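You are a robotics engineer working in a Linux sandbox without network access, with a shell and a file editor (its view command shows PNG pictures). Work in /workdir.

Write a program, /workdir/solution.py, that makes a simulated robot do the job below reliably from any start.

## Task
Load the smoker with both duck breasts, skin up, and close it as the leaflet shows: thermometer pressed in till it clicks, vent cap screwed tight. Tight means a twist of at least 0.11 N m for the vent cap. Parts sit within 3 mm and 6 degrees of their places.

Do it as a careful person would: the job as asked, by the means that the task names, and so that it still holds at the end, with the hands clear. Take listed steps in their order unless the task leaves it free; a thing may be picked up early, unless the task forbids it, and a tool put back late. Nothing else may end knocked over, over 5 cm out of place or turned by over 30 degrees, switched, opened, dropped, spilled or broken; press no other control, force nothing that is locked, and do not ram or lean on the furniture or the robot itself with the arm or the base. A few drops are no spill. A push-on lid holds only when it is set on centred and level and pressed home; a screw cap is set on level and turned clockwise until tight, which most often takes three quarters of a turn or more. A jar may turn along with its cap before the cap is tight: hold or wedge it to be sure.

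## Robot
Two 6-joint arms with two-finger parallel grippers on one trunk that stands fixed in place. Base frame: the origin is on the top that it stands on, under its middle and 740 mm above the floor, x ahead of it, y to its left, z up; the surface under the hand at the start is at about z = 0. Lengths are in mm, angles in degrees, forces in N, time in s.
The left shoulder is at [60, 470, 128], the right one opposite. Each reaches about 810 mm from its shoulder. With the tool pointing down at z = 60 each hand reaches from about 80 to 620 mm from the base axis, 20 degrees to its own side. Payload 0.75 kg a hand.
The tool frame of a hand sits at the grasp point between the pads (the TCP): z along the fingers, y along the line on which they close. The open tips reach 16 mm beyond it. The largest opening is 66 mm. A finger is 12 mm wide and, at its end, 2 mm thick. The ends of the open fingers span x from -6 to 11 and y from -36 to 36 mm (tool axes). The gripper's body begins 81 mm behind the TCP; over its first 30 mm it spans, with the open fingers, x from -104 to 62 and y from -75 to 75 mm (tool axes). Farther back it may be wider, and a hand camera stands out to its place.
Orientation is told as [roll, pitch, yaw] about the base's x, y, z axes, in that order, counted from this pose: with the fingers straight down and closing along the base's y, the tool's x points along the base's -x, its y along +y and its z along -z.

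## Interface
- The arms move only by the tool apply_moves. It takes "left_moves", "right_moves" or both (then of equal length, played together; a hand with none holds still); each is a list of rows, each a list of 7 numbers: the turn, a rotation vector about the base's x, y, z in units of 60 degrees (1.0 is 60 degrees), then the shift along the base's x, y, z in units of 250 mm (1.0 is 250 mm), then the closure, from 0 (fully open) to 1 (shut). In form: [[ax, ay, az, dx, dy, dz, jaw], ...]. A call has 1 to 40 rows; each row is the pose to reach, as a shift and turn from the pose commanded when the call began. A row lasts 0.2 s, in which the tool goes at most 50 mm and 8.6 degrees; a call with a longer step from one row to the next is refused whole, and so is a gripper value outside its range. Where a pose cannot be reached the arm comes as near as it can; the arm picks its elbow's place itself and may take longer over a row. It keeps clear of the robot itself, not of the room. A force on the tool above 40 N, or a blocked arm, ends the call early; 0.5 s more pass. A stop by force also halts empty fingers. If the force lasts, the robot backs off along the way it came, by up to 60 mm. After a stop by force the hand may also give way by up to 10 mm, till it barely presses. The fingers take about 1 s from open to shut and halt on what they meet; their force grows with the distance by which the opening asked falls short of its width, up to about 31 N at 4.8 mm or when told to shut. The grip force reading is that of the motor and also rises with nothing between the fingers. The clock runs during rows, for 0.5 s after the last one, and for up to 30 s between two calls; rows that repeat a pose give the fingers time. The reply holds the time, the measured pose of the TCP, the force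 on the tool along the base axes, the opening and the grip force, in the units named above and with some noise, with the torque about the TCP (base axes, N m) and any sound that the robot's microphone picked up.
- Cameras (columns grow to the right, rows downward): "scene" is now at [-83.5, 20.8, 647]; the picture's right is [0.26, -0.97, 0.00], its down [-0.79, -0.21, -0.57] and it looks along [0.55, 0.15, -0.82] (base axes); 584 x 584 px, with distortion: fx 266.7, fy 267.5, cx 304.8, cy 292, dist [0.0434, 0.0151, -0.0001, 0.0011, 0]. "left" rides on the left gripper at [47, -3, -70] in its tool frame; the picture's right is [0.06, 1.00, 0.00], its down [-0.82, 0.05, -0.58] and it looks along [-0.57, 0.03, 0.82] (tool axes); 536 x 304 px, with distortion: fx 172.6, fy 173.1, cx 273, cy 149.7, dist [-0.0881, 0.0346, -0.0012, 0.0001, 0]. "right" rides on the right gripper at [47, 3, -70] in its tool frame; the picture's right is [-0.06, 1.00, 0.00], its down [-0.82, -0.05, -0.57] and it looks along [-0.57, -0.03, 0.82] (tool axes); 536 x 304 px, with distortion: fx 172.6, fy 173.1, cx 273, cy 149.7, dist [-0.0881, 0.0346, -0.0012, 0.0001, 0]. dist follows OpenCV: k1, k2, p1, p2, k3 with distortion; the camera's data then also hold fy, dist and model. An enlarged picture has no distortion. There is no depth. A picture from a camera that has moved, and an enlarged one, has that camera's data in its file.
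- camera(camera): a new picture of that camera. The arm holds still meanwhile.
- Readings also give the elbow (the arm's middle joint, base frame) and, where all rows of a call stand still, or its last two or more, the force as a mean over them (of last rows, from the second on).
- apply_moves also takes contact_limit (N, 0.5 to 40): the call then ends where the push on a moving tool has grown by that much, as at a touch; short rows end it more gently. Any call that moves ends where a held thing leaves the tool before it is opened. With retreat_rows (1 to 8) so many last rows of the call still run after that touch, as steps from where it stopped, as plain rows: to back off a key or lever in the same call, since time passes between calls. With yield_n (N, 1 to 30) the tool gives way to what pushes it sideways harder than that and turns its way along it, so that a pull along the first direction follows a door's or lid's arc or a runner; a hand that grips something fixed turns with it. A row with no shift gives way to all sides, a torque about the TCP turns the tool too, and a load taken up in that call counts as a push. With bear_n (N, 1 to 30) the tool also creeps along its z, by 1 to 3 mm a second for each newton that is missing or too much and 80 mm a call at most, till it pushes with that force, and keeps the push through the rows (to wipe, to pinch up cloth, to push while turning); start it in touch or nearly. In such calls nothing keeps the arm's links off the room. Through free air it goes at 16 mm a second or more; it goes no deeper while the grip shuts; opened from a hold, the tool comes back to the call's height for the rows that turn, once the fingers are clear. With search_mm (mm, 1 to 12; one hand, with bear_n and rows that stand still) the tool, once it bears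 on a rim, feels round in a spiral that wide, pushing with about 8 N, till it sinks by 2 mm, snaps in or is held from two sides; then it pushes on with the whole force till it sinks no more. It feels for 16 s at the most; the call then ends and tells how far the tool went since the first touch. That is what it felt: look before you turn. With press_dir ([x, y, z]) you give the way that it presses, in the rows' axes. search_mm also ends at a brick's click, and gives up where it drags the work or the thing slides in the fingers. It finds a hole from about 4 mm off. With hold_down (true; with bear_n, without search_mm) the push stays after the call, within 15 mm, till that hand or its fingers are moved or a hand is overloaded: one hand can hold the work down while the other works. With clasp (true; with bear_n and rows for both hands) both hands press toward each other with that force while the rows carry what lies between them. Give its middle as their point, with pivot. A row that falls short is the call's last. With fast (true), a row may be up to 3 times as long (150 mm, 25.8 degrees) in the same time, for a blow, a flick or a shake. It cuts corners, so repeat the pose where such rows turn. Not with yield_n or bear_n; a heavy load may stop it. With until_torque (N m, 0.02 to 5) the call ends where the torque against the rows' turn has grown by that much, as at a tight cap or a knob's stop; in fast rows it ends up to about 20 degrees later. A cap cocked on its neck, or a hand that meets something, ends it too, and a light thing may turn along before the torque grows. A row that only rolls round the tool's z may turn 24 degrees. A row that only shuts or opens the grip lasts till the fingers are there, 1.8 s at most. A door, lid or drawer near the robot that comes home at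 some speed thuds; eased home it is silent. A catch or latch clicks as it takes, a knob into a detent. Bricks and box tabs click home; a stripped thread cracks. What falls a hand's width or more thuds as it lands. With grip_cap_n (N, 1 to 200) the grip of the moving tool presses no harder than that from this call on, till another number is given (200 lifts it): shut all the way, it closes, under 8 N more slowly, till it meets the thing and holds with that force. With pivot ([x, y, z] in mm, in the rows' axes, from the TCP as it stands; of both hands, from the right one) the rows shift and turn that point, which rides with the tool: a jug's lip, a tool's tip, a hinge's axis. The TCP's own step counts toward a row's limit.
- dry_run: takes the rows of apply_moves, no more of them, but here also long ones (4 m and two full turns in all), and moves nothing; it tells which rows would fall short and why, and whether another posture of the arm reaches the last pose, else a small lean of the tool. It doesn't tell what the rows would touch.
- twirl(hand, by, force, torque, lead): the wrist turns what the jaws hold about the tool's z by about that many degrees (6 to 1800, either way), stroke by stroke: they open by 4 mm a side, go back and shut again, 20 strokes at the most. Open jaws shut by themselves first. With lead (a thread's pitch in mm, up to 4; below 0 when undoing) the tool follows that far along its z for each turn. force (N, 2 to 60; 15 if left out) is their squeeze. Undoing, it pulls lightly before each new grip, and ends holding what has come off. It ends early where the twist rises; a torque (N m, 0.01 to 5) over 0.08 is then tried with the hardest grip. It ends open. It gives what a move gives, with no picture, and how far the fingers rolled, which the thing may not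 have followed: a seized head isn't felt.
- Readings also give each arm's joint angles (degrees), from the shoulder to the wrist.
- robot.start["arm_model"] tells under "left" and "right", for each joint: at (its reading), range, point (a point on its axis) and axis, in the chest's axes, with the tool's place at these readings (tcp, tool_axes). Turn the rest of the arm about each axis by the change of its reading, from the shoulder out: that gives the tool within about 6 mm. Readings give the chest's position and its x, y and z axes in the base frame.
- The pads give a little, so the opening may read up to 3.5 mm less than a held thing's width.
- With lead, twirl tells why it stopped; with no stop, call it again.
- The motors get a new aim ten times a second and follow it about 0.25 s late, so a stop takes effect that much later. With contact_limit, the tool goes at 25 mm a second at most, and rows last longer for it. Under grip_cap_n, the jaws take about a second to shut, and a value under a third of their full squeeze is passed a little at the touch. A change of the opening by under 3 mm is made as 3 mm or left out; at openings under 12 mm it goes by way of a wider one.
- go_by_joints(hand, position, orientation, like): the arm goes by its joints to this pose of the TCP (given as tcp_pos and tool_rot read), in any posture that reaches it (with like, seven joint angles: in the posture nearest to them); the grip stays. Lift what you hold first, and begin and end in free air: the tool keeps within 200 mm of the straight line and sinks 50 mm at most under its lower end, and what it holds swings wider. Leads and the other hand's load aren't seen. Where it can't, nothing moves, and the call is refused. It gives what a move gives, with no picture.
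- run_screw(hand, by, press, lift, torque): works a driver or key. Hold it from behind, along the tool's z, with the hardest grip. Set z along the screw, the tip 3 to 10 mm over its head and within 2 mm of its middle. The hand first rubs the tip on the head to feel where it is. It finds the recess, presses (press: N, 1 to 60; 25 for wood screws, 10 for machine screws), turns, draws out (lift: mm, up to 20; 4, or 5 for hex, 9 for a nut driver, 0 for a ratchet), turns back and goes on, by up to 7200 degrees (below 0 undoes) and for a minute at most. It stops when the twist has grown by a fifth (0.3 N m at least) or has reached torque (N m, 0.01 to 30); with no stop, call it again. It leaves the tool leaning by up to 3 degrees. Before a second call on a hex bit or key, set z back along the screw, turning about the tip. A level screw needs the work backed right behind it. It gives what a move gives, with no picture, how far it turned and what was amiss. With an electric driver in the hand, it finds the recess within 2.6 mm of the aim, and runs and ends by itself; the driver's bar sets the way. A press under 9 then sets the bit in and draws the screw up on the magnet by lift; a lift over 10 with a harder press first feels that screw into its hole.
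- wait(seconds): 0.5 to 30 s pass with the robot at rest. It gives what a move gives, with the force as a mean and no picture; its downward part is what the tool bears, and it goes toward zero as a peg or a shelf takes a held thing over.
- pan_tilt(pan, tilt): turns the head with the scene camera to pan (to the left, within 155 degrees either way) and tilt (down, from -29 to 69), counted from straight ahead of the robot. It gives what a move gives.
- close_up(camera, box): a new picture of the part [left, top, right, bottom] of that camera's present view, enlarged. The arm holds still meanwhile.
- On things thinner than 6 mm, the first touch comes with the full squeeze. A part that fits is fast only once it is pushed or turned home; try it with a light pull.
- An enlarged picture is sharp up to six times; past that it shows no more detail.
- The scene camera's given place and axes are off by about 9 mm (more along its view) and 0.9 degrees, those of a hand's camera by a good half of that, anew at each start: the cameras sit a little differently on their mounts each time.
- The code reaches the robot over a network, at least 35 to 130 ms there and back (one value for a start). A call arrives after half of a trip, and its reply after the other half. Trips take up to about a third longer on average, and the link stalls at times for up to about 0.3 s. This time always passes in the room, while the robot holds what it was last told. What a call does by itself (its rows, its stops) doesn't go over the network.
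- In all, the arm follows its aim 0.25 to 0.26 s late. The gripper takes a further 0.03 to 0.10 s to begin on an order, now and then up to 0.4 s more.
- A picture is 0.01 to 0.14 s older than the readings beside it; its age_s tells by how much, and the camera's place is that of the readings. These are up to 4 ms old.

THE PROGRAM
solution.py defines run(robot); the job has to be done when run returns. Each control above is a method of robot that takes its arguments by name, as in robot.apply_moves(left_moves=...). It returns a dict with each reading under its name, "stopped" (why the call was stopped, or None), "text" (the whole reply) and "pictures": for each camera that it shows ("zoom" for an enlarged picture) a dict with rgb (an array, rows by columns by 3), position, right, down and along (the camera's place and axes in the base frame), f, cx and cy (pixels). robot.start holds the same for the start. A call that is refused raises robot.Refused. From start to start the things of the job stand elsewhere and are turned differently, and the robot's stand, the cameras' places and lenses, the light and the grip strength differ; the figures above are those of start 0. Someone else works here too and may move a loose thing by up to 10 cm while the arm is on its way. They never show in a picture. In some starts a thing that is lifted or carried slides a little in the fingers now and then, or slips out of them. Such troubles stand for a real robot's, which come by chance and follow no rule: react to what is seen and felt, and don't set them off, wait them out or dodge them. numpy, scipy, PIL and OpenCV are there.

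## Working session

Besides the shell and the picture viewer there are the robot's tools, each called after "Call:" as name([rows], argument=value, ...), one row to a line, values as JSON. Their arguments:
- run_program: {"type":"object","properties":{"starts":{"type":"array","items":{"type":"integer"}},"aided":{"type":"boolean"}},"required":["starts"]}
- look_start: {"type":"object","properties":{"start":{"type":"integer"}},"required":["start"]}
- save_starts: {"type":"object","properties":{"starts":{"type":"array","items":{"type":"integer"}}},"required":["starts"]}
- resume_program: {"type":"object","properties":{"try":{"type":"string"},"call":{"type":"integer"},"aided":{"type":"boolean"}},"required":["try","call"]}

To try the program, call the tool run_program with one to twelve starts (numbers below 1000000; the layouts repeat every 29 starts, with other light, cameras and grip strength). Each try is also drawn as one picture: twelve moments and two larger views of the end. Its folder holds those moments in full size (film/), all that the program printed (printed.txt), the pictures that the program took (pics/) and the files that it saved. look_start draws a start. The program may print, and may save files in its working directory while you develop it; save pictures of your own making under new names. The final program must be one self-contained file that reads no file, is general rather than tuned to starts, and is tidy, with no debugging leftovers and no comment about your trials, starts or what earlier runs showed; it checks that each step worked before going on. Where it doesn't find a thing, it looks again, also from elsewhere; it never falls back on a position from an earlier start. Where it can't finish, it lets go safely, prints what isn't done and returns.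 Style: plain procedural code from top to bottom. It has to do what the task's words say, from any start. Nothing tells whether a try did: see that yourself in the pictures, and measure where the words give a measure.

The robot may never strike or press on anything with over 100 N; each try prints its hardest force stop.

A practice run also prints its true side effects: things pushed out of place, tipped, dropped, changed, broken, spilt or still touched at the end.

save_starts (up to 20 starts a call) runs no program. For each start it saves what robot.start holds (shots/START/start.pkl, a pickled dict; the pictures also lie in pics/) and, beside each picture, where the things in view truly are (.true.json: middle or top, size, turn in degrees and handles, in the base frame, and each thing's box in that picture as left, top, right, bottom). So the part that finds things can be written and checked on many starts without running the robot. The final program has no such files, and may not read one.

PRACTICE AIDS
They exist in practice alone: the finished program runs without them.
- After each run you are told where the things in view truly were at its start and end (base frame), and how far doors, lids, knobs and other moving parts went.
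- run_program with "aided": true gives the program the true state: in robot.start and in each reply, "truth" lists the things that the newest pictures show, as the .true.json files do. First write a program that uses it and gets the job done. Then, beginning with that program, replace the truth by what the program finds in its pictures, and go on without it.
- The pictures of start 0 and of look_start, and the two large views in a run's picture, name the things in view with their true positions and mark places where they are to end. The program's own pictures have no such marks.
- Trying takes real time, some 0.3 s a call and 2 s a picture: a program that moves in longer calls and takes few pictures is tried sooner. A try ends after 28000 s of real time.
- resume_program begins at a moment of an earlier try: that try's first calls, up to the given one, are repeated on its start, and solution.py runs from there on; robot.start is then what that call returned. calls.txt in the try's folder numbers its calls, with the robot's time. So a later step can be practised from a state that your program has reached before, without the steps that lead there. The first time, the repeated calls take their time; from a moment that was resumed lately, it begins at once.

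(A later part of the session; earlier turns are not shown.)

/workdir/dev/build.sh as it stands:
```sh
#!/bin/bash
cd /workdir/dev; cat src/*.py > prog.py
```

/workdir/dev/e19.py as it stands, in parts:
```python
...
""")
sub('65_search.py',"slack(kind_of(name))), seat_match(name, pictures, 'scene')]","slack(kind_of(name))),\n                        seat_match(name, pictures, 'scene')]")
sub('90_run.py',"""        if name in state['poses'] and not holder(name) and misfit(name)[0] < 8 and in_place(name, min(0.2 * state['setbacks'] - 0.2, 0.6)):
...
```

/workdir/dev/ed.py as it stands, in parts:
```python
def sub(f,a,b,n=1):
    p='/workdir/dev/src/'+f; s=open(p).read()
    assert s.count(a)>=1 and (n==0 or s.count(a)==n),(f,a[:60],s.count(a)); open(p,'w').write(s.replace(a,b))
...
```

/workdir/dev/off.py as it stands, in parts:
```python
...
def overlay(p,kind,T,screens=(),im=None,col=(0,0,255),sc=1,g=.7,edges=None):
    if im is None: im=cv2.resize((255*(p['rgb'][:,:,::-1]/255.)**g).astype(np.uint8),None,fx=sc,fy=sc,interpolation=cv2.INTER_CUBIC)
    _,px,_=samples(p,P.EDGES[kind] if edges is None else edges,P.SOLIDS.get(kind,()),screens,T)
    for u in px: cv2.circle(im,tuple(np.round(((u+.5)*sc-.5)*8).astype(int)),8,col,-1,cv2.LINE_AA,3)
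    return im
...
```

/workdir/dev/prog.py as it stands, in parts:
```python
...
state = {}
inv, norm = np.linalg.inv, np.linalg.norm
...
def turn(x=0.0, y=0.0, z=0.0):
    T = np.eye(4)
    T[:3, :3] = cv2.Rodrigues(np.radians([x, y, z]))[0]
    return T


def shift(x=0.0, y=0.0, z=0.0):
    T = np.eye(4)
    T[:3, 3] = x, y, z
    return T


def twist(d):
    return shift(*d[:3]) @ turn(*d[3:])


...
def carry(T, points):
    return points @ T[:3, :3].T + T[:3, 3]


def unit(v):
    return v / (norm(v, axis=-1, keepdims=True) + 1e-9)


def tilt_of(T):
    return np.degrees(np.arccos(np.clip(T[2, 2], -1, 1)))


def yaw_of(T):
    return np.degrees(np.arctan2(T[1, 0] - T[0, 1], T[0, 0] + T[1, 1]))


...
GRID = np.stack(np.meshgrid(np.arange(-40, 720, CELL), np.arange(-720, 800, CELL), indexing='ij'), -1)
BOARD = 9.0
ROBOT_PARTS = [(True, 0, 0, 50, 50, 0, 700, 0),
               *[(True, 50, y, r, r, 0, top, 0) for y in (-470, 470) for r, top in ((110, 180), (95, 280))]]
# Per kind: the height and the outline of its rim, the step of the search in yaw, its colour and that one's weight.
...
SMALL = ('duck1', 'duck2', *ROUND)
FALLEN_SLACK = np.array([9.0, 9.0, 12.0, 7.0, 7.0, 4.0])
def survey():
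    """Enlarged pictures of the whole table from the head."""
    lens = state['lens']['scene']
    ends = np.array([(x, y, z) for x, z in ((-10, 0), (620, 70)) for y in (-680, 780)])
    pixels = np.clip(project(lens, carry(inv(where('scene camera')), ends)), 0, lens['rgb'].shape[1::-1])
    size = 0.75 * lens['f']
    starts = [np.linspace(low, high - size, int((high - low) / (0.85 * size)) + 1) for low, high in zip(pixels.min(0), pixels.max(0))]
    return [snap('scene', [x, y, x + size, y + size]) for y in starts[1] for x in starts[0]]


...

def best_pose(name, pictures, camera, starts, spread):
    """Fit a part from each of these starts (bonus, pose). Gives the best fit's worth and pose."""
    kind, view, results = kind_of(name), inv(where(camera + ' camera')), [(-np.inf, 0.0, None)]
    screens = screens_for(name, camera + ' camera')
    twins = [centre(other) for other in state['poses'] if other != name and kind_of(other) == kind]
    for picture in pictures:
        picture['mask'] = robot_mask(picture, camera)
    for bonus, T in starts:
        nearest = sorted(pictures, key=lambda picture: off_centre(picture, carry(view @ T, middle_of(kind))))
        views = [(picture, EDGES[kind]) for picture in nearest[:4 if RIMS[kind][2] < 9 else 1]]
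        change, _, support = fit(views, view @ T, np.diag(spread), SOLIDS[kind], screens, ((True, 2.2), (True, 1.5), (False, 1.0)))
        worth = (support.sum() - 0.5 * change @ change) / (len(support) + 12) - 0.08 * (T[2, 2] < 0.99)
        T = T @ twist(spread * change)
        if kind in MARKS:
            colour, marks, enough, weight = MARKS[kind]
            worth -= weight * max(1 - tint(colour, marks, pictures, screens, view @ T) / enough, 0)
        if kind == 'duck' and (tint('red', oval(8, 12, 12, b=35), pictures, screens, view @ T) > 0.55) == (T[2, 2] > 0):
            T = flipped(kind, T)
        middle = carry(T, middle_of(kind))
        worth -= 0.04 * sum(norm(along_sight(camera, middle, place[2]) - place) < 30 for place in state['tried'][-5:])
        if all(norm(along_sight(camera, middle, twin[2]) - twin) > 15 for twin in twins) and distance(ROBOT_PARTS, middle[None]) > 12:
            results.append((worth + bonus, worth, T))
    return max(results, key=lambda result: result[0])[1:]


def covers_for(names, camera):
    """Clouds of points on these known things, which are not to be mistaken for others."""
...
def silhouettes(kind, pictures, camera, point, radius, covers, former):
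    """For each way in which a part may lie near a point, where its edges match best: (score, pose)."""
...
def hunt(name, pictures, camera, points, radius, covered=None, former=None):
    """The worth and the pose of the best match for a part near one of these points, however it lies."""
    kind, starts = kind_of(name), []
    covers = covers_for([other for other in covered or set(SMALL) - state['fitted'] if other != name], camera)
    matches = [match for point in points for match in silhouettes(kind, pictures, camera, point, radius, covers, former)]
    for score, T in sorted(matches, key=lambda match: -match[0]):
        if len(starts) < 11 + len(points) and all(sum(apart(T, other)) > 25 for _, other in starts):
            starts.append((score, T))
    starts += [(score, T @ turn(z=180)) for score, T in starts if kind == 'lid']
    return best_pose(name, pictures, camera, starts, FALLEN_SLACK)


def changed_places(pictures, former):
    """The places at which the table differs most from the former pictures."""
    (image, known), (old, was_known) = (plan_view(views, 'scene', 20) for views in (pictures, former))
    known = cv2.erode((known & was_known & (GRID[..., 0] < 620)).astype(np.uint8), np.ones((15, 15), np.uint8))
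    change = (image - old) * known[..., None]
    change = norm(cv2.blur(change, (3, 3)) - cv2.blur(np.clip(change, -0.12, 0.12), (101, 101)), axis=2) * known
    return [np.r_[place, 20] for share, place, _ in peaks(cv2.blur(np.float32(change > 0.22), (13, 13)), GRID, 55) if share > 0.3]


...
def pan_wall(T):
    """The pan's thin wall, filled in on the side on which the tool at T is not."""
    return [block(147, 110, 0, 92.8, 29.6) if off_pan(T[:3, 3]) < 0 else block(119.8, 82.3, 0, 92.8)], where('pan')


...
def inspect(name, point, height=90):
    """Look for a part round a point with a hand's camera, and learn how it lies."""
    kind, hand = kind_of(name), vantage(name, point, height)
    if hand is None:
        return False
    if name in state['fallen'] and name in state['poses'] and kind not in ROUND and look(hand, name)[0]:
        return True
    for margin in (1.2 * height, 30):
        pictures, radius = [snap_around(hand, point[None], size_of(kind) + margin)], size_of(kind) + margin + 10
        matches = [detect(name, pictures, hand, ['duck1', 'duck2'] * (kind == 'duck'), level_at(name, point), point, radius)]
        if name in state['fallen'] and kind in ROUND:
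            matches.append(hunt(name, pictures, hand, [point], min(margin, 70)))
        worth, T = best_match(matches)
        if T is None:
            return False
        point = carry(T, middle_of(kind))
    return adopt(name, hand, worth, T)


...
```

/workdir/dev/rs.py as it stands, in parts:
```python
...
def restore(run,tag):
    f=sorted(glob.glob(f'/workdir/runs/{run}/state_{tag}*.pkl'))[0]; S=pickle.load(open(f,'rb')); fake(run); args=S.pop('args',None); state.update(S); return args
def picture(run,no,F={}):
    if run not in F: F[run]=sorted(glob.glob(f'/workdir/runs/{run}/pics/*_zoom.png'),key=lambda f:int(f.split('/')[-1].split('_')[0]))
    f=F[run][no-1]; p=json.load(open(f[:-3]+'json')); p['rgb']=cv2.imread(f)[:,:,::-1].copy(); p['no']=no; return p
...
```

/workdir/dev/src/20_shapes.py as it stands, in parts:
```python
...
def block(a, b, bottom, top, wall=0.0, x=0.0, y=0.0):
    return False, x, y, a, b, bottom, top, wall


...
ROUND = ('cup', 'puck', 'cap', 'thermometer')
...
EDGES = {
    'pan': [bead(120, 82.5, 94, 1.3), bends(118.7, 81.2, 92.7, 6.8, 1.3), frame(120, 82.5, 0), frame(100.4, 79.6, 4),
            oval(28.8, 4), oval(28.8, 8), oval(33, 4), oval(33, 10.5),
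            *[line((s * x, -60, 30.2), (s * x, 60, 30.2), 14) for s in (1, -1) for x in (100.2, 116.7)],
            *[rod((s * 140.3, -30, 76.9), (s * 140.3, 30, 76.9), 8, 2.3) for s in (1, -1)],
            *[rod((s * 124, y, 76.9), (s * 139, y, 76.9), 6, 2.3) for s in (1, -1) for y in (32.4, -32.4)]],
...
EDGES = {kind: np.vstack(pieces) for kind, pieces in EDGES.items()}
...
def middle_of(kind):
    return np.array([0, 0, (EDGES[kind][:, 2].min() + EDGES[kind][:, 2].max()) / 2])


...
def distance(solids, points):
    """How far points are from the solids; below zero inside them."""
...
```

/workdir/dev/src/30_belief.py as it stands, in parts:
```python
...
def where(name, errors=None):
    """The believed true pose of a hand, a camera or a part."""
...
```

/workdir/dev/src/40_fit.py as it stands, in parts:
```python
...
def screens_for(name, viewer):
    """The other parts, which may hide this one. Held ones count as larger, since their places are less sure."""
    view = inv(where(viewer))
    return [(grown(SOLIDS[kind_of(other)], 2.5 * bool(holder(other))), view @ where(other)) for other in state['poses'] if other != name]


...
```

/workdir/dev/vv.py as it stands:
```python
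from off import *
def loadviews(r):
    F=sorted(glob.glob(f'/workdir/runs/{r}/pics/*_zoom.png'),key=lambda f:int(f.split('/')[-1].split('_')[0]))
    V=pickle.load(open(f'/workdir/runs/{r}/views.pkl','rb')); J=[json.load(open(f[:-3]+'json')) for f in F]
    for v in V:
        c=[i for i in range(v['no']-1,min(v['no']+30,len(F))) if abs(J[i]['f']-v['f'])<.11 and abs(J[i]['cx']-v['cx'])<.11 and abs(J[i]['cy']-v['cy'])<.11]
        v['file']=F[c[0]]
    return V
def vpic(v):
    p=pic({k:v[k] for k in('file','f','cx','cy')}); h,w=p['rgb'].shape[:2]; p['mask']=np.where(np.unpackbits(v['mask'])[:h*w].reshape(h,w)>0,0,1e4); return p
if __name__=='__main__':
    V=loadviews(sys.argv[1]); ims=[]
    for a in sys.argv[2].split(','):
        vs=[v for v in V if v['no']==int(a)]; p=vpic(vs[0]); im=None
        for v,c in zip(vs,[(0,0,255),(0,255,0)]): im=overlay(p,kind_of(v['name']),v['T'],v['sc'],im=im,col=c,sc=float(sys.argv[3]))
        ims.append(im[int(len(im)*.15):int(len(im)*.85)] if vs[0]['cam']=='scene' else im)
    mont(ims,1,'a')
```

```bash
cd /workdir/dev; ls ../runs/032_start425/*.pkl; grep -n "def clearance" -A30 src/*.py | cut -d- -f3- ; cat t22.py; cat t26.py
```

```text
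../runs/032_start425/drv.pkl
../runs/032_start425/state_duck2_354.pkl
../runs/032_start425/state_duck2_398.pkl
../runs/032_start425/state_duck2_456.pkl
../runs/032_start425/state_duck2_505.pkl
../runs/032_start425/state_duck2_552.pkl
../runs/032_start425/state_duck2_612.pkl
../runs/032_start425/state_duck2_644.pkl
../runs/032_start425/state_duck2_691.pkl
../runs/032_start425/state_duck2_739.pkl
../runs/032_start425/state_duck2_784.pkl
../runs/032_start425/state_duck2_820.pkl
../runs/032_start425/state_duck2_875.pkl
../runs/032_start425/state_duck2_920.pkl
../runs/032_start425/state_duck2_961.pkl
../runs/032_start425/state_hunt_duck2_scene_110.pkl
../runs/032_start425/state_hunt_duck2_scene_126.pkl
../runs/032_start425/state_hunt_duck2_scene_142.pkl
../runs/032_start425/state_hunt_duck2_scene_158.pkl
../runs/032_start425/state_hunt_duck2_scene_174.pkl
../runs/032_start425/state_hunt_duck2_scene_190.pkl
../runs/032_start425/state_hunt_duck2_scene_206.pkl
../runs/032_start425/state_hunt_duck2_scene_222.pkl
../runs/032_start425/state_hunt_duck2_scene_238.pkl
../runs/032_start425/state_hunt_duck2_scene_254.pkl
../runs/032_start425/state_hunt_duck2_scene_35.pkl
../runs/032_start425/state_hunt_duck2_scene_50.pkl
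../runs/032_start425/state_hunt_duck2_scene_65.pkl
../runs/032_start425/state_hunt_duck2_scene_80.pkl
../runs/032_start425/state_hunt_duck2_scene_95.pkl
../runs/032_start425/views.pkl
src/60_plan.py:29:def clearance(hand, cloud, poses, ignored=(), extra=()):
    """The room that a cloud of points on a hand has to spare at each of these poses."""
    points = np.vstack([carry(T, cloud[:, :3]) for T in poses])
    least = np.minimum(points[:, 2], distance(ROBOT_PARTS, points))
    things = [(BULK[kind_of(name)], where(name)) for name in state['poses'] if name not in ignored]
    for other in HANDS:
        if other != hand and load_of(other):
            jaws = [block(12, 6, -60, 16, y=side * (state['reply'][other + '_width'] / 2 + 6)) for side in (1, -1)]
            things.append((GRIPPER + jaws, where(other)))
    for solids, T in [*things, *state['fixtures'].values(), *extra]:
        least = np.minimum(least, distance(solids, carry(inv(T), points)))
    return (least.reshape(len(poses), -1) - cloud[:, 3]).min(1)


def strain(hand, T, weight=0.0, reserve=3):
    """A cost for the arm's posture at T under a load; endless where it can't be taken with this much in reserve."""
    span = norm(wrist_of(hand, T))
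    if not 170 < span < 600 - 2 * reserve:
        return np.inf
    q = joints(hand, T) - state['errors'][SLOT[hand][:6]]
    spare = np.minimum(q - [-143, -103, 12, -123, 9, -169], [143, 70, 175, 123, 125, 169] - q)
    if spare.min() < reserve:
        return np.inf
    stretch = max(span - 560, 0) / 18
    overload = max(norm((T[:3, 3] - SHOULDER[hand])[:2]) - 740 + 42 * weight, 0) / 8 if weight > 1 else 0
    return (np.maximum(18 - spare, 0) ** 2).sum() / 100 + stretch ** 2 + overload ** 2 + abs(q[5]) / 200


def grasp_pose(kind, azimuth, lean, roll=0.0, slide=0.0, from_below=False):
    """The tool's pose in the part's frame. The rack's round handle goes deep between the pads."""
    T = turn(z=azimuth) @ turn(x=roll) @ turn(y=lean) @ DOWN @ shift(0 if kind == 'cap' else -2, 0, -1 if kind == 'rack' else -10)
# replay the scene searches after drops
from rs import *
import re
for f in sorted(sum((glob.glob(f'/workdir/runs/{a}/state_hunt_*_scene_*.pkl') for a in sys.argv[1:]),[]),key=lambda f:(f.split('/')[3],int(f.split('_')[-1][:-4]))):
    run=f.split('/')[3]; tag=f.split('state_')[1][:-4]; L=open(f'/workdir/runs/{run}/log.txt').read().split('\n'); n=tag.split('_')[1]; no=tag.split('_')[-1]
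    i=next(k for k,l in enumerate(L) if f'hunt {n} scene #{no} ' in l); prev=[l for l in L[max(i-25,0):i] if 'left the tool' in l]
    if not prev: continue
    tr=[np.array(l.split('centre ')[1].split()[:3]+[l.split('tilt ')[1].split()[0]],float) for l in L[i:i+40] if 'TRUE '+n[:4] in l and 'centre' in l][:2]
    if not tr: continue
    n,nos,cam,pt,rad,former=restore(run,tag+'.'[:0]); pics=[picture(run,k) for k in nos]; state['before']=[picture(run,k) for k in former]; t=time.time()
    pl=changed_places(pics,state['before']); M=fallen_matches(n,pics,pt)
    def err(T): return min((norm(along_sight('scene',carry(T,middle_of(kind_of(n))),x[2])-x[:3]),x[3]) for x in tr) if T is not None else (999,0)
    b=best_match(M); print(run[-3:],n[:5],'true tilt %d'%err(b[1])[1],'BEST %.2f e%.0f t%.0f'%(b[0],err(b[1])[0],tilt_of(b[1])),'|',' '.join('%.2f/%.0f'%(w,err(T)[0]) for w,T in M),'| blob',[int(min(norm(along_sight('scene',p,x[2])-x[:3]) for x in tr)) for p in pl],'%.0fs'%(time.time()-t),flush=True)
from sur import *
for r in [RUNS[int(i)] for i in sys.argv[1:]] or RUNS:
    pics,TR=tiles(r); tr=truths(TR); t0=time.time(); out=f"{int(r.split('start')[1])%29:2d}"
    w,T=detect('pan',pics,'scene',[],0); set_part('pan',T,PAN_SLACK); map_table(pics)
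    for n in SEARCH_ORDER:
        k=kind_of(n); w,T=detect(n,pics,'scene',[*state['poses'],'leaflet'])
        ts=[t for m,t in tr.items() if kind_of(m)==k]
        if not ts: out+=f' {n[:3]}(hidden) {w:.2f}'; continue
        e,t=min(((norm(carry(T,middle_of(k))-t['centre']),t) for t in ts),key=lambda x:x[0])
        out+=f" {n[:3]}{'' if e<42 else '!!!'} {w:.2f}"+(f"(tilt {tilt_of(T):.0f} vs {t['tilt']})" if abs(tilt_of(T)-t['tilt'])>8 else '')
        if w>LEAST_WORTH.get(n,.4): set_part(n,T,slack(k))
    print(out,f'{time.time()-t0:.0f}s',flush=True)
```

```bash
cd /workdir/dev; cat > t27.py <<'E'
from rs import *
run='032_start425'
n,nos,cam,pt,rad,former=restore(run,'hunt_duck2_scene_35'); pics=[picture(run,k) for k in nos]; before=[picture('031_start425',k) for k in former]
print(pt,rad,sorted(state['poses']),state['fitted'])
covers=covers_for([o for o in set(SMALL)-state['fitted'] if o!=n],cam)
M=sorted(silhouettes('duck',pics,cam,pt[0],rad,covers,before),key=lambda m:-m[0])
for s,T in M[:25]: print('%.2f'%s,carry(T,middle_of('duck')),'yaw %.0f tilt %.0f'%(yaw_of(T),tilt_of(T)))
# true-like
best=[]
for az in range(0,360,30):
    T=shift(272,-61,105)@turn(21*np.cos(np.radians(az)),21*np.sin(np.radians(az)))@turn(z=142)@shift(z=-13)
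    for y in (0,90):
        w,U=best_pose(n,pics,cam,[(0,T@turn(z=y))],FALLEN_SLACK)
        if U is not None: best.append((w,U))
for w,T in sorted(best,key=lambda m:-m[0])[:6]: print('true %.2f'%w,carry(T,middle_of('duck')),'yaw %.0f tilt %.0f'%(yaw_of(T),tilt_of(T)),T[:3,2])
T=max(best,key=lambda m:m[0])[1]
p=picture(run,47); view=inv(where('scene camera')); sc=screens_for(n,'scene camera')
im=overlay(p,'duck',view@T,sc); w,U=hunt(n,pics,cam,pt,rad,former=before); print(w,U[:3,3]); im=overlay(p,'duck',view@U,sc,im=im,col=(255,0,0)); cv2.imwrite('/workdir/view/a.png',im)
E
python t27.py
```

```text
Traceback (most recent call last):
  File "/workdir/dev/t27.py", line 3, in <module>
    n,nos,cam,pt,rad,former=restore(run,'hunt_duck2_scene_35'); pics=[picture(run,k) for k in nos]; before=[picture('031_start425',k) for k in former]
                            ~~~~~~~^^^^^^^^^^^^^^^^^^^^^^^^^^^
  File "/workdir/dev/rs.py", line 4, in restore
    f=sorted(glob.glob(f'/workdir/runs/{run}/state_{tag}*.pkl'))[0]; S=pickle.load(open(f,'rb')); fake(run); args=S.pop('args',None); state.update(S); return args
                                                                                                  ~~~~^^^^^
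  File "/workdir/dev/off.py", line 30, in fake
    j=json.load(open(f'/workdir/runs/{run}/pics/000_{c}.json')); st['pictures'][c].update({k:j[k] for k in('f','cx','cy') if k in j})
                ~~~~^^^^^^^^^^^^^^^^^^^^^^^^^^^^^^^^^^^^^^^^^^
FileNotFoundError: [Errno 2] No such file or directory: '/workdir/runs/032_start425/pics/000_scene.json'
```

View /workdir/view/a.png

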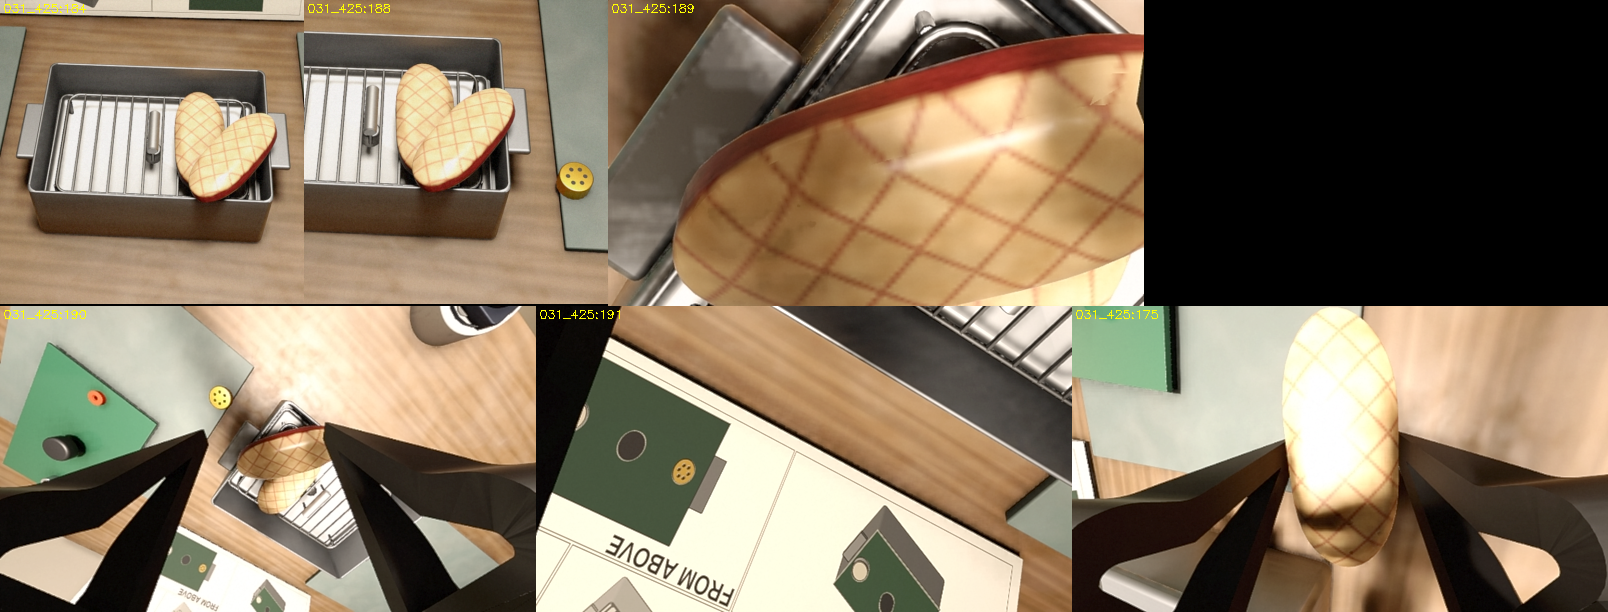

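```bash
cd /workdir/dev; ls ../runs/032_start425/pics | head -30; cp ../runs/031_start425/pics/000_{scene,left,right}.json ../runs/032_start425/pics/; python t27.py
```

```text
358_scene.json
358_scene.png
359_right.json
359_right.png
360_left.json
360_left.png
364_zoom.json
364_zoom.png
365_zoom.json
365_zoom.png
367_zoom.json
367_zoom.png
368_zoom.json
368_zoom.png
370_zoom.json
370_zoom.png
371_zoom.json
371_zoom.png
373_zoom.json
373_zoom.png
374_zoom.json
374_zoom.png
375_zoom.json
375_zoom.png
376_zoom.json
376_zoom.png
377_zoom.json
377_zoom.png
378_zoom.json
378_zoom.png
[array([272. , -80. ,  71.4])] 150 ['cap', 'cup', 'duck1', 'lid', 'pan', 'puck', 'rack', 'thermometer', 'tray'] {'cup', 'rack', 'duck1', 'puck', 'tray'}
0.49 [286.9 -57.5  35.2] yaw 66 tilt 43
0.49 [270.7 -56.8  67.2] yaw 66 tilt 43
0.48 [304.2 -68.6  26.6] yaw 54 tilt 43
0.48 [311.2 -60.9  29.2] yaw 44 tilt 21
0.47 [277.7 -57.7  82.8] yaw 55 tilt 20
0.47 [289.4 -60.6  55. ] yaw 55 tilt 32
0.47 [272.5 -59.6  87. ] yaw 54 tilt 32
0.46 [254.2 -53.6  99.2] yaw 66 tilt 43
0.46 [304.1 -59.7  40.5] yaw 33 tilt 32
0.46 [297.  -58.3  28. ] yaw 55 tilt 32
0.46 [287.5 -67.5  58.6] yaw 54 tilt 43
0.45 [288.7 -67.2  61.3] yaw 65 tilt 43
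0.45 [308.8 -73.5  29.3] yaw 65 tilt 43
0.45 [306.2 -63.9  23. ] yaw 55 tilt 32
0.45 [294.4 -60.6  56.2] yaw 44 tilt 20
0.45 [257.5 -52.1 114.8] yaw 55 tilt 20
0.45 [261.7 -51.8  95.4] yaw 66 tilt 32
0.45 [285.6 -49.9  36.9] yaw 66 tilt 33
0.45 [298.5 -58.8  49.4] yaw 33 tilt 43
0.44 [244.7 -50.8 127.4] yaw 66 tilt 32
0.44 [295.7 -58.8  49.3] yaw 33 tilt 43
0.44 [300.6 -68.5  27.7] yaw 44 tilt 43
0.44 [275.3 -49.2  44.7] yaw 77 tilt 44
0.44 [280.4 -55.9  78.3] yaw 55 tilt 9
0.44 [237.4 -52.5 131.2] yaw 66 tilt 43
true 0.46 [266.1 -54.7 102.5] yaw -126 tilt 19 [0.2 0.3 0.9]
true 0.46 [268.1 -55.   99.3] yaw -126 tilt 18 [0.2 0.3 0.9]
true 0.45 [265.5 -54.5 103.5] yaw -126 tilt 18 [0.2 0.2 0.9]
true 0.44 [271.  -55.4  94.8] yaw -127 tilt 18 [0.2 0.3 1. ]
true 0.31 [274.6 -55.3  89. ] yaw -128 tilt 17 [-0.2 -0.2  1. ]
true 0.29 [269.2 -47.6 102.6] yaw -132 tilt 19 [-0.3 -0.2  0.9]
0.6062164643151317 [283.2 -62.4  28.9]
```

View /workdir/view/a.png

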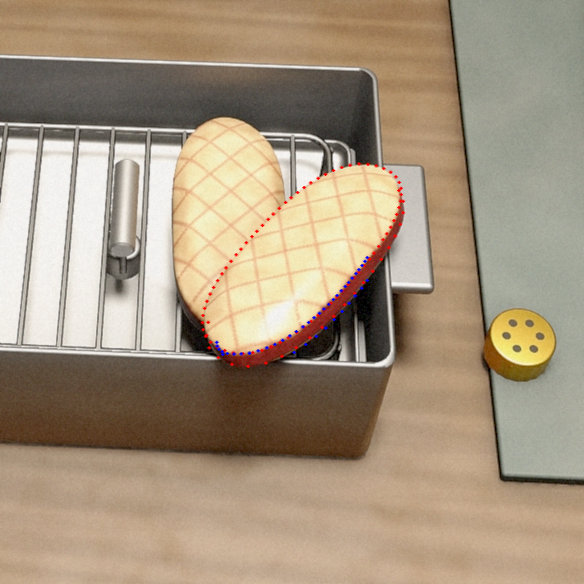

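```bash
cd /workdir/dev; grep -n -B14 -A6 "STOP" ../runs/032_start425/log.txt | cut -c1-170; sed -n 1,28p src/60_plan.py; sed -n 58,260p src/60_plan.py
```

```text
191-[665] RECOVER duck2 True cpu 455
192-[665] TRUE duck1 81.0 -36.0 92.0 yaw 142 tilt 21 centre 272.0 -61.0 105.0 | believed 422.2 370.9 37.7 tilt 39
193-[665] TRUE duck2 49.0 0.0 62.0 yaw 1 tilt 0 centre 308.0 -29.0 75.0 | believed 422.2 370.9 37.7 tilt 39
194-[665]   off duck2 600.4 -24.3 49.0 xy 422.2 370.9 F 
195-[665]   off duck2 600.4 -24.3 49.0 xy 422.2 370.9 F 
196-[691]   jaw r 66 -> 65.7 F0.0 moved 1.3 0.2 0.1
197-[691]   see#156 r duck2 FAIL q0.14 n68 m0.6 d -0.2 3.5 -1.0 -0.2 0.1 -0.5
198-[691]   see#156 r duck2 ok q0.57 n69 m1.8 d -1.2 -2.1 -4.2 5.2 -1.8 -0.7
199-[691] INSPECT duck2 True cpu 455
200-[691] LOCATE duck2 True cpu 455
201-[691] PLAN duck2 none
202-[705]   see#157 r duck2 FAIL q0.18 n65 m1.2 d 0.4 1.2 4.1 -0.3 -0.5 2.3
203-[705]   see#157 r duck2 ok q0.57 n67 m2.2 d 2.3 -3.7 3.9 5.3 2.8 -1.1
204-[707]   jaw r 0 -> 0.0 F22.5 moved 1.0 1.5 -2.6
205:[714]   STOP stopped in row 20 (right hand): the force on the tool passed its limit at 40 N (the readings are from after the stop); the commanded pose is now the meas
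206-[716] NUDGE duck2 None cpu 467
207-[722]   see#166 s pan ok q0.69 n234 m0.2 d 0.0 0.0 0.0 -0.0 -0.0 -0.0
208-[722] LOCATE_PAN True cpu 467
209-[722]   see#167 s lid ok q0.68 n225 m0.1 d -0.0 -0.0 0.0 -0.0 -0.0 0.0
210-[722]   see#168 s cap ok q0.88 n63 m0.0 d 0.0 -0.0 -0.0 -0.0 0.0 0.0
211-[722]   see#169 s thermometer ok q0.63 n106 m0.0 d 0.0 -0.0 -0.0 -0.0 -0.0 0.0
# ---------------------------------------------------------------- planning

BULK = {**SOLIDS, 'rack': [block(3, 22, 46, 56), block(101.5, 65.5, 0, 25.5)]}
# Per kind: the height of the fingertips on the part, its width there and the squeeze.
GRIPS = {'cup': (7.5, 56, 20), 'puck': (11.2, 46.8, 20), 'tray': (6, 17.8, 200), 'rack': (36, 11.4, 200), 'duck': (5, 53, 6),
         'lid': (14, 37, 200), 'cap': (4, 31.6, 20), 'thermometer': (37, 44, 200)}
GRIPS_FROM_BELOW = {'cup': (10, 56, 20), 'duck': (17, 53, 6), 'cap': (11, 31.6, 20), 'thermometer': (24, 4.9, 200)}
WEIGHTS = {'cup': 0.8, 'puck': 0.2, 'tray': 4, 'rack': 2, 'duck': 2, 'lid': 4, 'cap': 0.3, 'thermometer': 0.5}
SEATS = {'cup': ('pan', 0, 4), 'puck': ('pan', 0, 9.2), 'tray': ('pan', 0, 30.4), 'rack': ('pan', 0, 34.4), 'duck': ('pan', 50, 62),
         'lid': ('pan', 0, 87.5), 'cap': ('lid', VENT, 15.5), 'thermometer': ('lid', GROMMET, -15.5)}
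LIES_ON = {'rack': 'tray', 'duck': 'rack'}
# A breast's outline is skewed against its length.
DUCK_SKEW = 1.8


def gripper_cloud(width):
    """Points on the gripper, each with the room that it needs."""
    points = []
    for solid in GRIPPER:
        ends = corners(solid)
        sides = [(a, b) for a, b in itertools.combinations(ends, 2) if (a != b).sum() == 1]
        points += [line(a, b, int(norm(a - b) / 14) + 1)[:, :3] for a, b in sides] + [ends]
    for finger in fingers(width):
        points += [line(finger[i], finger[j], 7)[:, :3] for i, j in ((2, 4), (3, 5), (4, 6), (5, 7), (0, 8), (1, 9), (6, 10))] + [finger]
    points = np.vstack(points)
    return np.c_[points, np.interp(points[:, 2], [-80, -30, 8], [7, 3, 0])]


    """The tool's pose in the part's frame. The rack's round handle goes deep between the pads."""
    T = turn(z=azimuth) @ turn(x=roll) @ turn(y=lean) @ DOWN @ shift(0 if kind == 'cap' else -2, 0, -1 if kind == 'rack' else -10)
    tips = -GRIPS_FROM_BELOW[kind][0] if from_below else GRIPS[kind][0]
    height = tips + 15.3 if kind == 'rack' else tips + 0.3 * abs(roll) - carry(T, FINGER[:2])[:, 2].min()
    return turn(x=180 * from_below) @ shift(0, slide, height) @ T


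def grasps(kind, from_below=False, awkward=False):
    """The ways to take a part, each with a cost. Awkward ones are from the side or off the middle."""
    azimuths = (-90, 90) if kind in ('duck', 'rack') else range(0, 360, 15)
    steepest = 88 if awkward and kind in ROUND else 48
    rolls = range(-30, 31, 10) if kind == 'rack' else (0, -8, 8) if awkward and kind == 'duck' else (0,)
    slides = range(-28, 29, 14) if awkward and kind == 'duck' else (0,)
    best_slide = 14 * (from_below and kind == 'duck')
    return [(grasp_pose(kind, azimuth, lean, roll, slide, from_below),
             (np.hypot(lean, roll) / 18) ** 2 + (abs(slide) - best_slide) ** 2 / 40)
            for azimuth, lean, roll, slide in itertools.product(azimuths, range(-steepest, steepest + 1, 8), rolls, slides)]


def tipped(kind, grasp):
    """A part's pose against its resting one, where the hand is too slanted to lay it flat and lets it tip over."""
    excess = tilt_of(grasp @ DOWN) - 45
    if kind not in LEANS or not 5 < excess < 60:
        return np.eye(4)
    T = turn(*excess * unit(np.cross([0, 0, 1], grasp[:3, 2])))
    return shift(z=-carry(T, EDGES[kind][:, :3])[:, 2].min()) @ T


def is_from_below(kind, grasp):
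    return kind in GRIPS_FROM_BELOW and grasp[2, 2] > 0.3


def grip_of(name, grasp):
    """The width of a part in a grasp, the squeeze, and how far the jaws open to take it and to leave it."""
    kind = kind_of(name)
    _, width, squeeze = (GRIPS_FROM_BELOW if is_from_below(kind, grasp) else GRIPS)[kind]
    if kind == 'duck':
        return width, squeeze, 66 if holder(name) or off_pan(where(name)[:3, 3]) > 0 else 61, 57.5
    return width, squeeze, min(width + 24, 66), width + 10


def seats(name, share=0.5):
    """The poses, in the frame of the part that carries it, at which a part is in its place.

    The rack and the breasts follow the part that they lie on by this share of its offset.
    """
    kind, base = kind_of(name), np.eye(4)
    _, x, z = SEATS[kind]
    sides, skew = [x], 0
    if kind == 'duck':
        taken = [(inv(where('pan')) @ where(other))[0, 3] for other in state['fitted'] if kind_of(other) == 'duck' and other != name]
        sides, skew = [side for side in (x, -x) if all(side * other < 0 for other in taken)], DUCK_SKEW
    if LIES_ON.get(kind) in state['fitted']:
        T = inv(where('pan')) @ where(LIES_ON[kind])
        base = shift(*share * T[:2, 3]) @ turn(z=share * ((yaw_of(T) + 90) % 180 - 90))
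    return [base @ shift(side, 0, z) @ turn(z=yaw + skew) for side in sides for yaw in range(0, 360, 15 if kind in ROUND else 180)]


def off_pan(points):
    """How far the nearest of some points is from the pan, as seen from above."""
    return distance([block(120, 82.5, -1e4, 1e4)], carry(inv(where('pan')), np.atleast_2d(points))).min()


def pan_wall(T):
    """The pan's thin wall, filled in on the side on which the tool at T is not."""
    return [block(147, 110, 0, 92.8, 29.6) if off_pan(T[:3, 3]) < 0 else block(119.8, 82.3, 0, 92.8)], where('pan')


def hover_height(name, T):
    """How far a part has to be lifted from the pose T to pass over the pan."""
    top, least = {'cap': (112, 30), 'thermometer': (112, 50)}.get(name, (94, 30))
    points = np.vstack([carry(T, EDGES[kind_of(name)][::4, :3]), T[:3, 3]])
    lowest = points[:, 2].min()
    return max(top + 8 - lowest, 20) if off_pan(points) < 3 and lowest < top + 50 else least


def blame(hand, T):
    """A cost for a pose of a hand that is like one at which it has failed."""
    return sum(6 for other, pose in state['failures'] if other == hand and (np.array(apart(pose, T)) < [25, 20]).all())


def best_way(name, source, hands, choices, targets, known, may_tip=False):
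    """The cheapest free way (cost, hand, grasp, target's number) to put a part at one of the targets.

    The part is taken at the pose source; without one it is in the hand already. What was worked out is kept in known.
    """
    kind, ways, held = kind_of(name), [], source is None
    lift, hovers = 0 if held else hover_height(name, source), [hover_height(name, target) for target, _ in targets]
    for hand, (grasp, effort) in itertools.product(hands, choices):
        if not held:
            T = source @ grasp
            effort += max(strain(hand, pose, WEIGHTS[kind]) for pose in (T, shift(z=lift) @ T, T @ shift(z=-45)))
            effort += (tilt_of(T @ DOWN) / 30) ** 2 + blame(hand, T)
        release = tipped(kind, grasp) @ grasp if may_tip else grasp
        for number, (target, extra) in enumerate(targets if effort < np.inf else ()):
            T = target @ release
            key = hand, (np.round(T, 1) + 0.0).tobytes()
            if key not in known:
                strains = [strain(hand, shift(z=z) @ T, WEIGHTS[kind], 0 if held else 3) for z in (0, hovers[number])]
                known[key] = max(strains) + blame(hand, T)
            if known[key] + extra < np.inf:
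                ways.append((effort + known[key] + extra, hand, grasp, number, T))
    wide, narrow = (gripper_cloud(width) for width in grip_of(name, choices[0][0])[2:])
    for cost, hand, grasp, number, T in sorted(ways, key=lambda way: way[0]):
        checks = [(narrow, [shift(z=z) @ T for z in (0, 15, 30, 50)], [])]
        if not held:
            T = source @ grasp
            lifted = [shift(z=30) @ T] if source[2, 3] < 150 else []
            checks.insert(0, (wide, [T @ shift(z=-z) for z in (0, 20, 45)] + lifted, [(BULK[kind], source)]))
        for cloud, poses, extra in checks:
            key = hand, (np.round(poses[0], 1) + 0.0).tobytes(), len(extra)
            if key not in known:
                known[key] = clearance(hand, cloud, poses, [name], extra + [pan_wall(poses[0])]).min()
            if known[key] < (-2 if held else -0.5) - 0.6 * min(state['setbacks'], 5):
                break
        else:
            return cost, hand, grasp, number
    return np.inf, None, None, None


def seat_targets(name):
    """The part's seats in the base frame. The lid's cost what its cap and its thermometer will."""
    targets = []
    for seat in seats(name):
        T, cost = where(SEATS[kind_of(name)][0]) @ seat, 0
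        if name == 'lid':
            cost = min(strain(hand, T @ shift(VENT, 0, 30) @ turn(z=azimuth) @ DOWN) for hand in HANDS for azimuth in range(0, 360, 90))
            cost += carry(T, np.array([VENT, 0, 0]))[0] / 200
        targets.append((T, cost))
    return targets


def cells_of(points):
    return tuple(np.clip((points[:, :2] - GRID[0, 0]) / CELL, 0, np.array(GRID.shape[:2]) - 1).astype(int).T)


def resting_places(name, inverted):
    """Free places on the table, those between the hands first: for each, the poses in which a part can lie there."""
    kind = kind_of(name)
    lying = shift(z=21.8) @ turn(y=61) @ shift(z=-44.4) if kind == 'thermometer' else np.eye(4)
    lying = shift(z=max(solid[6] for solid in SOLIDS[kind])) @ turn(x=180) if inverted else lying
    yaws = (0,) if kind in ('cup', 'puck', 'cap') else range(0, 360 if kind in ('lid', 'thermometer') else 180, 30)
    body = carry(lying, EDGES[kind][::5, :3])
    body[:, :2] += unit(body[:, :2]) * (abs(EDGES[kind][:, 6]).max() + 10)
    for x, y in sorted(itertools.product(range(110, 500, 30), range(-420, 421, 30)), key=lambda place: 0.6 * place[0] + abs(place[1])):
        poses = []
        for T in (shift(x, y) @ turn(z=yaw) for yaw in yaws):
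            points = carry(T, body)
            bare = state['bare'][cells_of(points)].mean() > 0.95
            if bare or (kind in ('lid', 'tray', 'rack') and state['seen'][cells_of(points)].all()):
                if clearance(holder(name), np.c_[points[:, :2], np.full((len(points), 2), [14.1, 0])], [np.eye(4)], [name]) > 14:
                    poses.append(shift(z=0 if bare else BOARD) @ T @ lying)
        if poses:
            yield poses


def meeting_places():
    """Poses in the air at which a hand offers a part's top to the other."""
    for x, z in ((260, 260), (300, 310), (220, 220)):
        yield [shift(x, 0, z) @ turn(z=azimuth) @ turn(y=tilt) for azimuth in (-90, 90) for tilt in (80, 95)]


def plan(name, aside=False, taker=None):
    """The next leg of a part's way: (hand, grasp, goal, pose). The goal is its 'seat', the 'table' or the other 'hand'."""
    kind, targets, held, known = kind_of(name), seat_targets(name), holder(name) and not taker, {}
    inverted = is_from_below(kind, state['poses'][name]) if held else kind in GRIPS_FROM_BELOW and tilt_of(where(name)) > 125
    meeting = inverted and not aside
    source, hands = (None, [holder(name)]) if held else (where(name), [taker] if taker else HANDS)
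    choices = [(inv(state['poses'][name]), 0)] if held else grasps(kind, inverted, state['setbacks'] > 0)
    cost, hand, grasp, number = (np.inf,) * 4 if inverted or aside else best_way(name, source, hands, choices, targets, known)
    best = cost, (hand, grasp, 'seat', seats(name)[number]) if cost < np.inf else None
    for count, poses in enumerate(meeting_places() if meeting else resting_places(name, inverted)):
        if best[0] < 12 + 4 * count or count > 40:
            break
        stops = []
        for T in poses:
            takers = [HANDS[int(T[1, 2] < 0)]] if meeting else HANDS
            onward = min(best_way(name, T, takers, grasps(kind), targets, known)[0], 50 if aside or meeting else np.inf)
            stops += [(shift(z=drop) @ T @ turn(z=spin), onward + 6 + drop) for spin in range(0, 360, 15 if kind in ROUND else 360)
                      for drop in (0, 6)[:1 + bool(held and aside)] if onward < np.inf]
        cost, hand, grasp, number = best_way(name, source, hands, choices, stops, known, may_tip=True)
        if cost < best[0]:
            best = cost, (hand, grasp, 'hand' if meeting else 'table', stops[number][0] @ tipped(kind, grasp))
    return best[1]


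def within_reach(hand, T, span=596.0):
    """T, drawn toward the shoulder as far as the arm needs it."""
    wrist = wrist_of(hand, T)
    radius = norm(wrist[:2])
    allowed = np.clip(radius, 120, np.sqrt(max(span ** 2 - wrist[2] ** 2, 120 ** 2)))
    return shift(*wrist[:2] * (allowed / radius - 1)) @ T


def travel(hand, goal):
    """Take the tool, with what it holds, to a pose in free air by a way that touches nothing."""
    start, goal, held = where(hand), within_reach(hand, goal), load_of(hand)
    cloud = gripper_cloud(state['reply'][hand + '_width'])[::2]
    for name in held:
        points = carry(inv(start) @ where(name), EDGES[kind_of(name)][::3, :3])
        cloud = np.vstack([cloud, np.c_[points, np.zeros(len(points))]])
    at_ends, routes = clearance(hand, cloud, [start, goal], held), []
    for height, bow in itertools.product((0, 130, 160, 190, 230, 290), (0, 0.5, 1)):
```

```bash
cd /workdir/dev; cat sv.py | head -20; python sv.py 0.8 4 032_425:122 032_425:124 032_425:154 032_425:156 032_425:157 032_425:49 032_425:64 032_425:109; grep "hunt duck2\|NUDGE" ../runs/032_start425/log.txt | tail -32 | cut -c1-100
```

```text
# python sv.py scale cols run:no run:no ...
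from vv import *
ims=[]; C={}
for a in sys.argv[3:]:
    r,no=a.split(':'); r=glob.glob(f'../runs/{r[:3]}_start{r[4:]}')[0].split('/')[-1]
    V=C.get(r) or C.setdefault(r,loadviews(r)); vs=[v for v in V if v['no']==int(no)]; p=vpic(vs[0]); im=None; sc=float(sys.argv[1])
    for v,c in zip(vs,[(0,0,255),(0,255,0),(255,0,255)]): im=overlay(p,kind_of(v['name']),v['T'],v['sc'],im=im,col=c,sc=sc)
    if vs[0]['cam']=='scene': im=cv2.resize(im,None,fx=.8,fy=.8,interpolation=cv2.INTER_AREA); im=im[(len(im)-int(380*sc))//2:][:int(380*sc)].copy()
    cv2.putText(im,a+' '+' '.join(f"{v['name']} {v['q']:.2f}" for v in vs),(4,16),0,.5,(0,255,255),1); ims.append(im)
mont(ims,int(sys.argv[2]),'a')
[330]   hunt duck2 scene #35 0.61 283.2 -62.4 28.9 yaw 65 tilt 41
[369]   hunt duck2 scene #50 0.55 285.9 -63.9 27.9 yaw 64 tilt 42
[429]   hunt duck2 scene #65 0.51 285.0 -63.8 29.1 yaw 65 tilt 42
[456] NUDGE duck2 None cpu 135
[481]   hunt duck2 scene #80 0.48 284.9 -63.8 28.9 yaw 65 tilt 42
[505] NUDGE duck2 None cpu 172
[527]   hunt duck2 scene #95 0.43 285.3 -63.4 28.2 yaw 65 tilt 42
[552] NUDGE duck2 None cpu 212
[577]   hunt duck2 scene #110 0.39 284.8 -63.3 29.1 yaw 65 tilt 42
[577]   hunt duck2 scene #110 0.58 633.5 -700.5 73.3 yaw 66 tilt 38
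[623] NUDGE duck2 None cpu 414
[629]   hunt duck2 scene #126 0.62 684.5 -591.9 16.4 yaw 37 tilt 38
[658] NUDGE duck2 None cpu 433
[665]   hunt duck2 scene #142 0.65 678.2 -391.7 35.1 yaw 61 tilt 39
[716] NUDGE duck2 None cpu 467
[722]   hunt duck2 scene #158 0.66 695.4 -311.2 21.5 yaw 14 tilt 39
[761] NUDGE duck2 None cpu 495
[767]   hunt duck2 scene #174 0.62 694.3 -318.8 22.9 yaw 147 tilt 38
[798] NUDGE duck2 None cpu 517
[803]   hunt duck2 scene #190 0.58 686.2 -327.8 29.3 yaw 30 tilt 39
[849] NUDGE duck2 None cpu 545
[856]   hunt duck2 scene #206 0.57 692.2 -261.8 24.6 yaw 26 tilt 40
[895] NUDGE duck2 None cpu 571
[904]   hunt duck2 scene #222 0.56 695.9 -315.4 22.1 yaw 145 tilt 38
[937] NUDGE duck2 None cpu 597
[943]   hunt duck2 scene #238 0.51 681.4 -265.1 33.6 yaw 44 tilt 39
[982] NUDGE duck2 None cpu 626
[988]   hunt duck2 scene #254 0.52 691.7 -301.3 25.7 yaw 135 tilt 38
```

View /workdir/view/a.png

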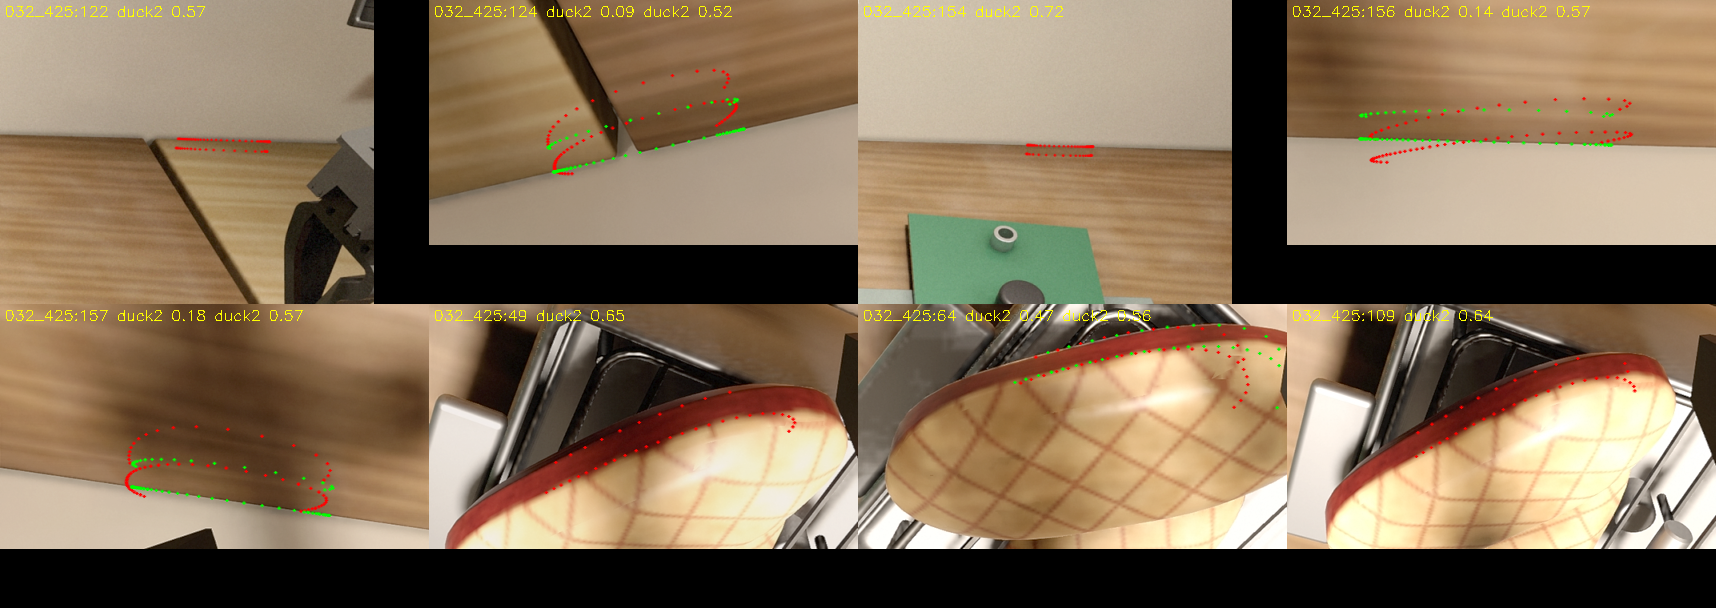

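```bash
cd /workdir/dev; rm -rf src_v8; cp -r src src_v8; cat > e20.py <<'E'
from ed import *
sub('45_find','''def best_pose(name''','''def doubt(kind, camera, T):
    """A cost for a match that lies beyond reach, that is flat and seen edge on, or that reaches into the pan's wall or contents."""
    middle, depth = carry(T, middle_of(kind)), 0
    if kind != 'pan' and 'pan' in state['poses']:
        heap = block(118, 80, 0, 58 if 'rack' in state['fitted'] else 33 if 'tray' in state['fitted'] else 4)
        wall, pan = pan_wall(shift(*middle))
        depth = -distance(wall + [heap], carry(inv(pan) @ T, EDGES[kind][::4, :3])).min()
    face = 1 if kind in ROUND else abs(T[:3, 2] @ unit(where(camera + ' camera')[:3, 3] - middle))
    return 0.015 * max(depth - 8, 0) + max(0.35 - face, 0) + (middle[0] > FAR_EDGE)


def best_pose(name''')
sub('45_find','''        T = T @ twist(spread * change)
''','''        T = T @ twist(spread * change)
        worth -= doubt(kind, camera, T)
''')
sub('45_find','''    matches = [match for point in points for match in silhouettes(kind, pictures, camera, point, radius, covers, former)]
''','''    matches = [(score - doubt(kind, camera, T), T) for point in points
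               for score, T in silhouettes(kind, pictures, camera, point, radius, covers, former)]
''')
sub('45_find','BOARD = 9.0\n','BOARD = 9.0\nFAR_EDGE = 620\n')
sub('45_find','GRID[..., 0] < 620','GRID[..., 0] < FAR_EDGE')
sub('45_find','((-10, 0), (620, 70))','((-10, 0), (FAR_EDGE, 70))')
sub('65_search',"if name in state['fallen'] and kind in ROUND:\n","if name in state['fallen'] and (kind in ROUND or matches[0][0] < 0.5):\n")
E
cat ed.py; python e20.py && ./build.sh && time python t27.py | tail -3; ls -d ../runs/*/state_hunt_*_scene_*.pkl | cut -d/ -f3 | sort | uniq -c | tr '\n' ' '; nproc
```

```text
def sub(f,a,b,n=1):
    p='/workdir/dev/src/'+f; s=open(p).read()
    assert s.count(a)>=1 and (n==0 or s.count(a)==n),(f,a[:60],s.count(a)); open(p,'w').write(s.replace(a,b))
def func(f,name,new):
    import re
    p='/workdir/dev/src/'+f; s=open(p).read(); m=re.search(r'^def %s\(.*?(?=^\S|\Z)'%name,s,re.S|re.M); assert m,name
    open(p,'w').write(s[:m.start()]+(new.strip('\n')+'\n\n\n' if new else '')+s[m.end():])
     10 027_start291      10 027_start292      15 027_start293       7 027_start294       5 027_start295       5 027_start297       6 027_start298       1 027_start299      10 027_start300       6 027_start301       1 028_start319       1 028_start321      11 028_start324       1 028_start325       1 028_start334       3 028_start336      15 028_start339       1 029_start356       1 030_start378       4 030_start391       1 030_start395       1 030_start403      15 032_start425 2Traceback (most recent call last):
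  File "/workdir/dev/e20.py", line 2, in <module>
    sub('45_find','''def best_pose(name''','''def doubt(kind, camera, T):
    ~~~^^^^^^^^^^^^^^^^^^^^^^^^^^^^^^^^^^^^^^^^^^^^^^^^^^^^^^^^^^^^^^^^^^
        """A cost for a match that lies beyond reach, that is flat and seen edge on, or that reaches into the pan's wall or contents."""
        ^^^^^^^^^^^^^^^^^^^^^^^^^^^^^^^^^^^^^^^^^^^^^^^^^^^^^^^^^^^^^^^^^^^^^^^^^^^^^^^^^^^^^^^^^^^^^^^^^^^^^^^^^^^^^^^^^^^^^^^^^^^^^^^^
    ...<8 lines>...
    
    
    def best_pose(name''')
    ^^^^^^^^^^^^^^^^^^^^^^
  File "/workdir/dev/ed.py", line 2, in sub
    p='/workdir/dev/src/'+f; s=open(p).read()
                               ~~~~^^^
FileNotFoundError: [Errno 2] No such file or directory: '/workdir/dev/src/45_find'
```

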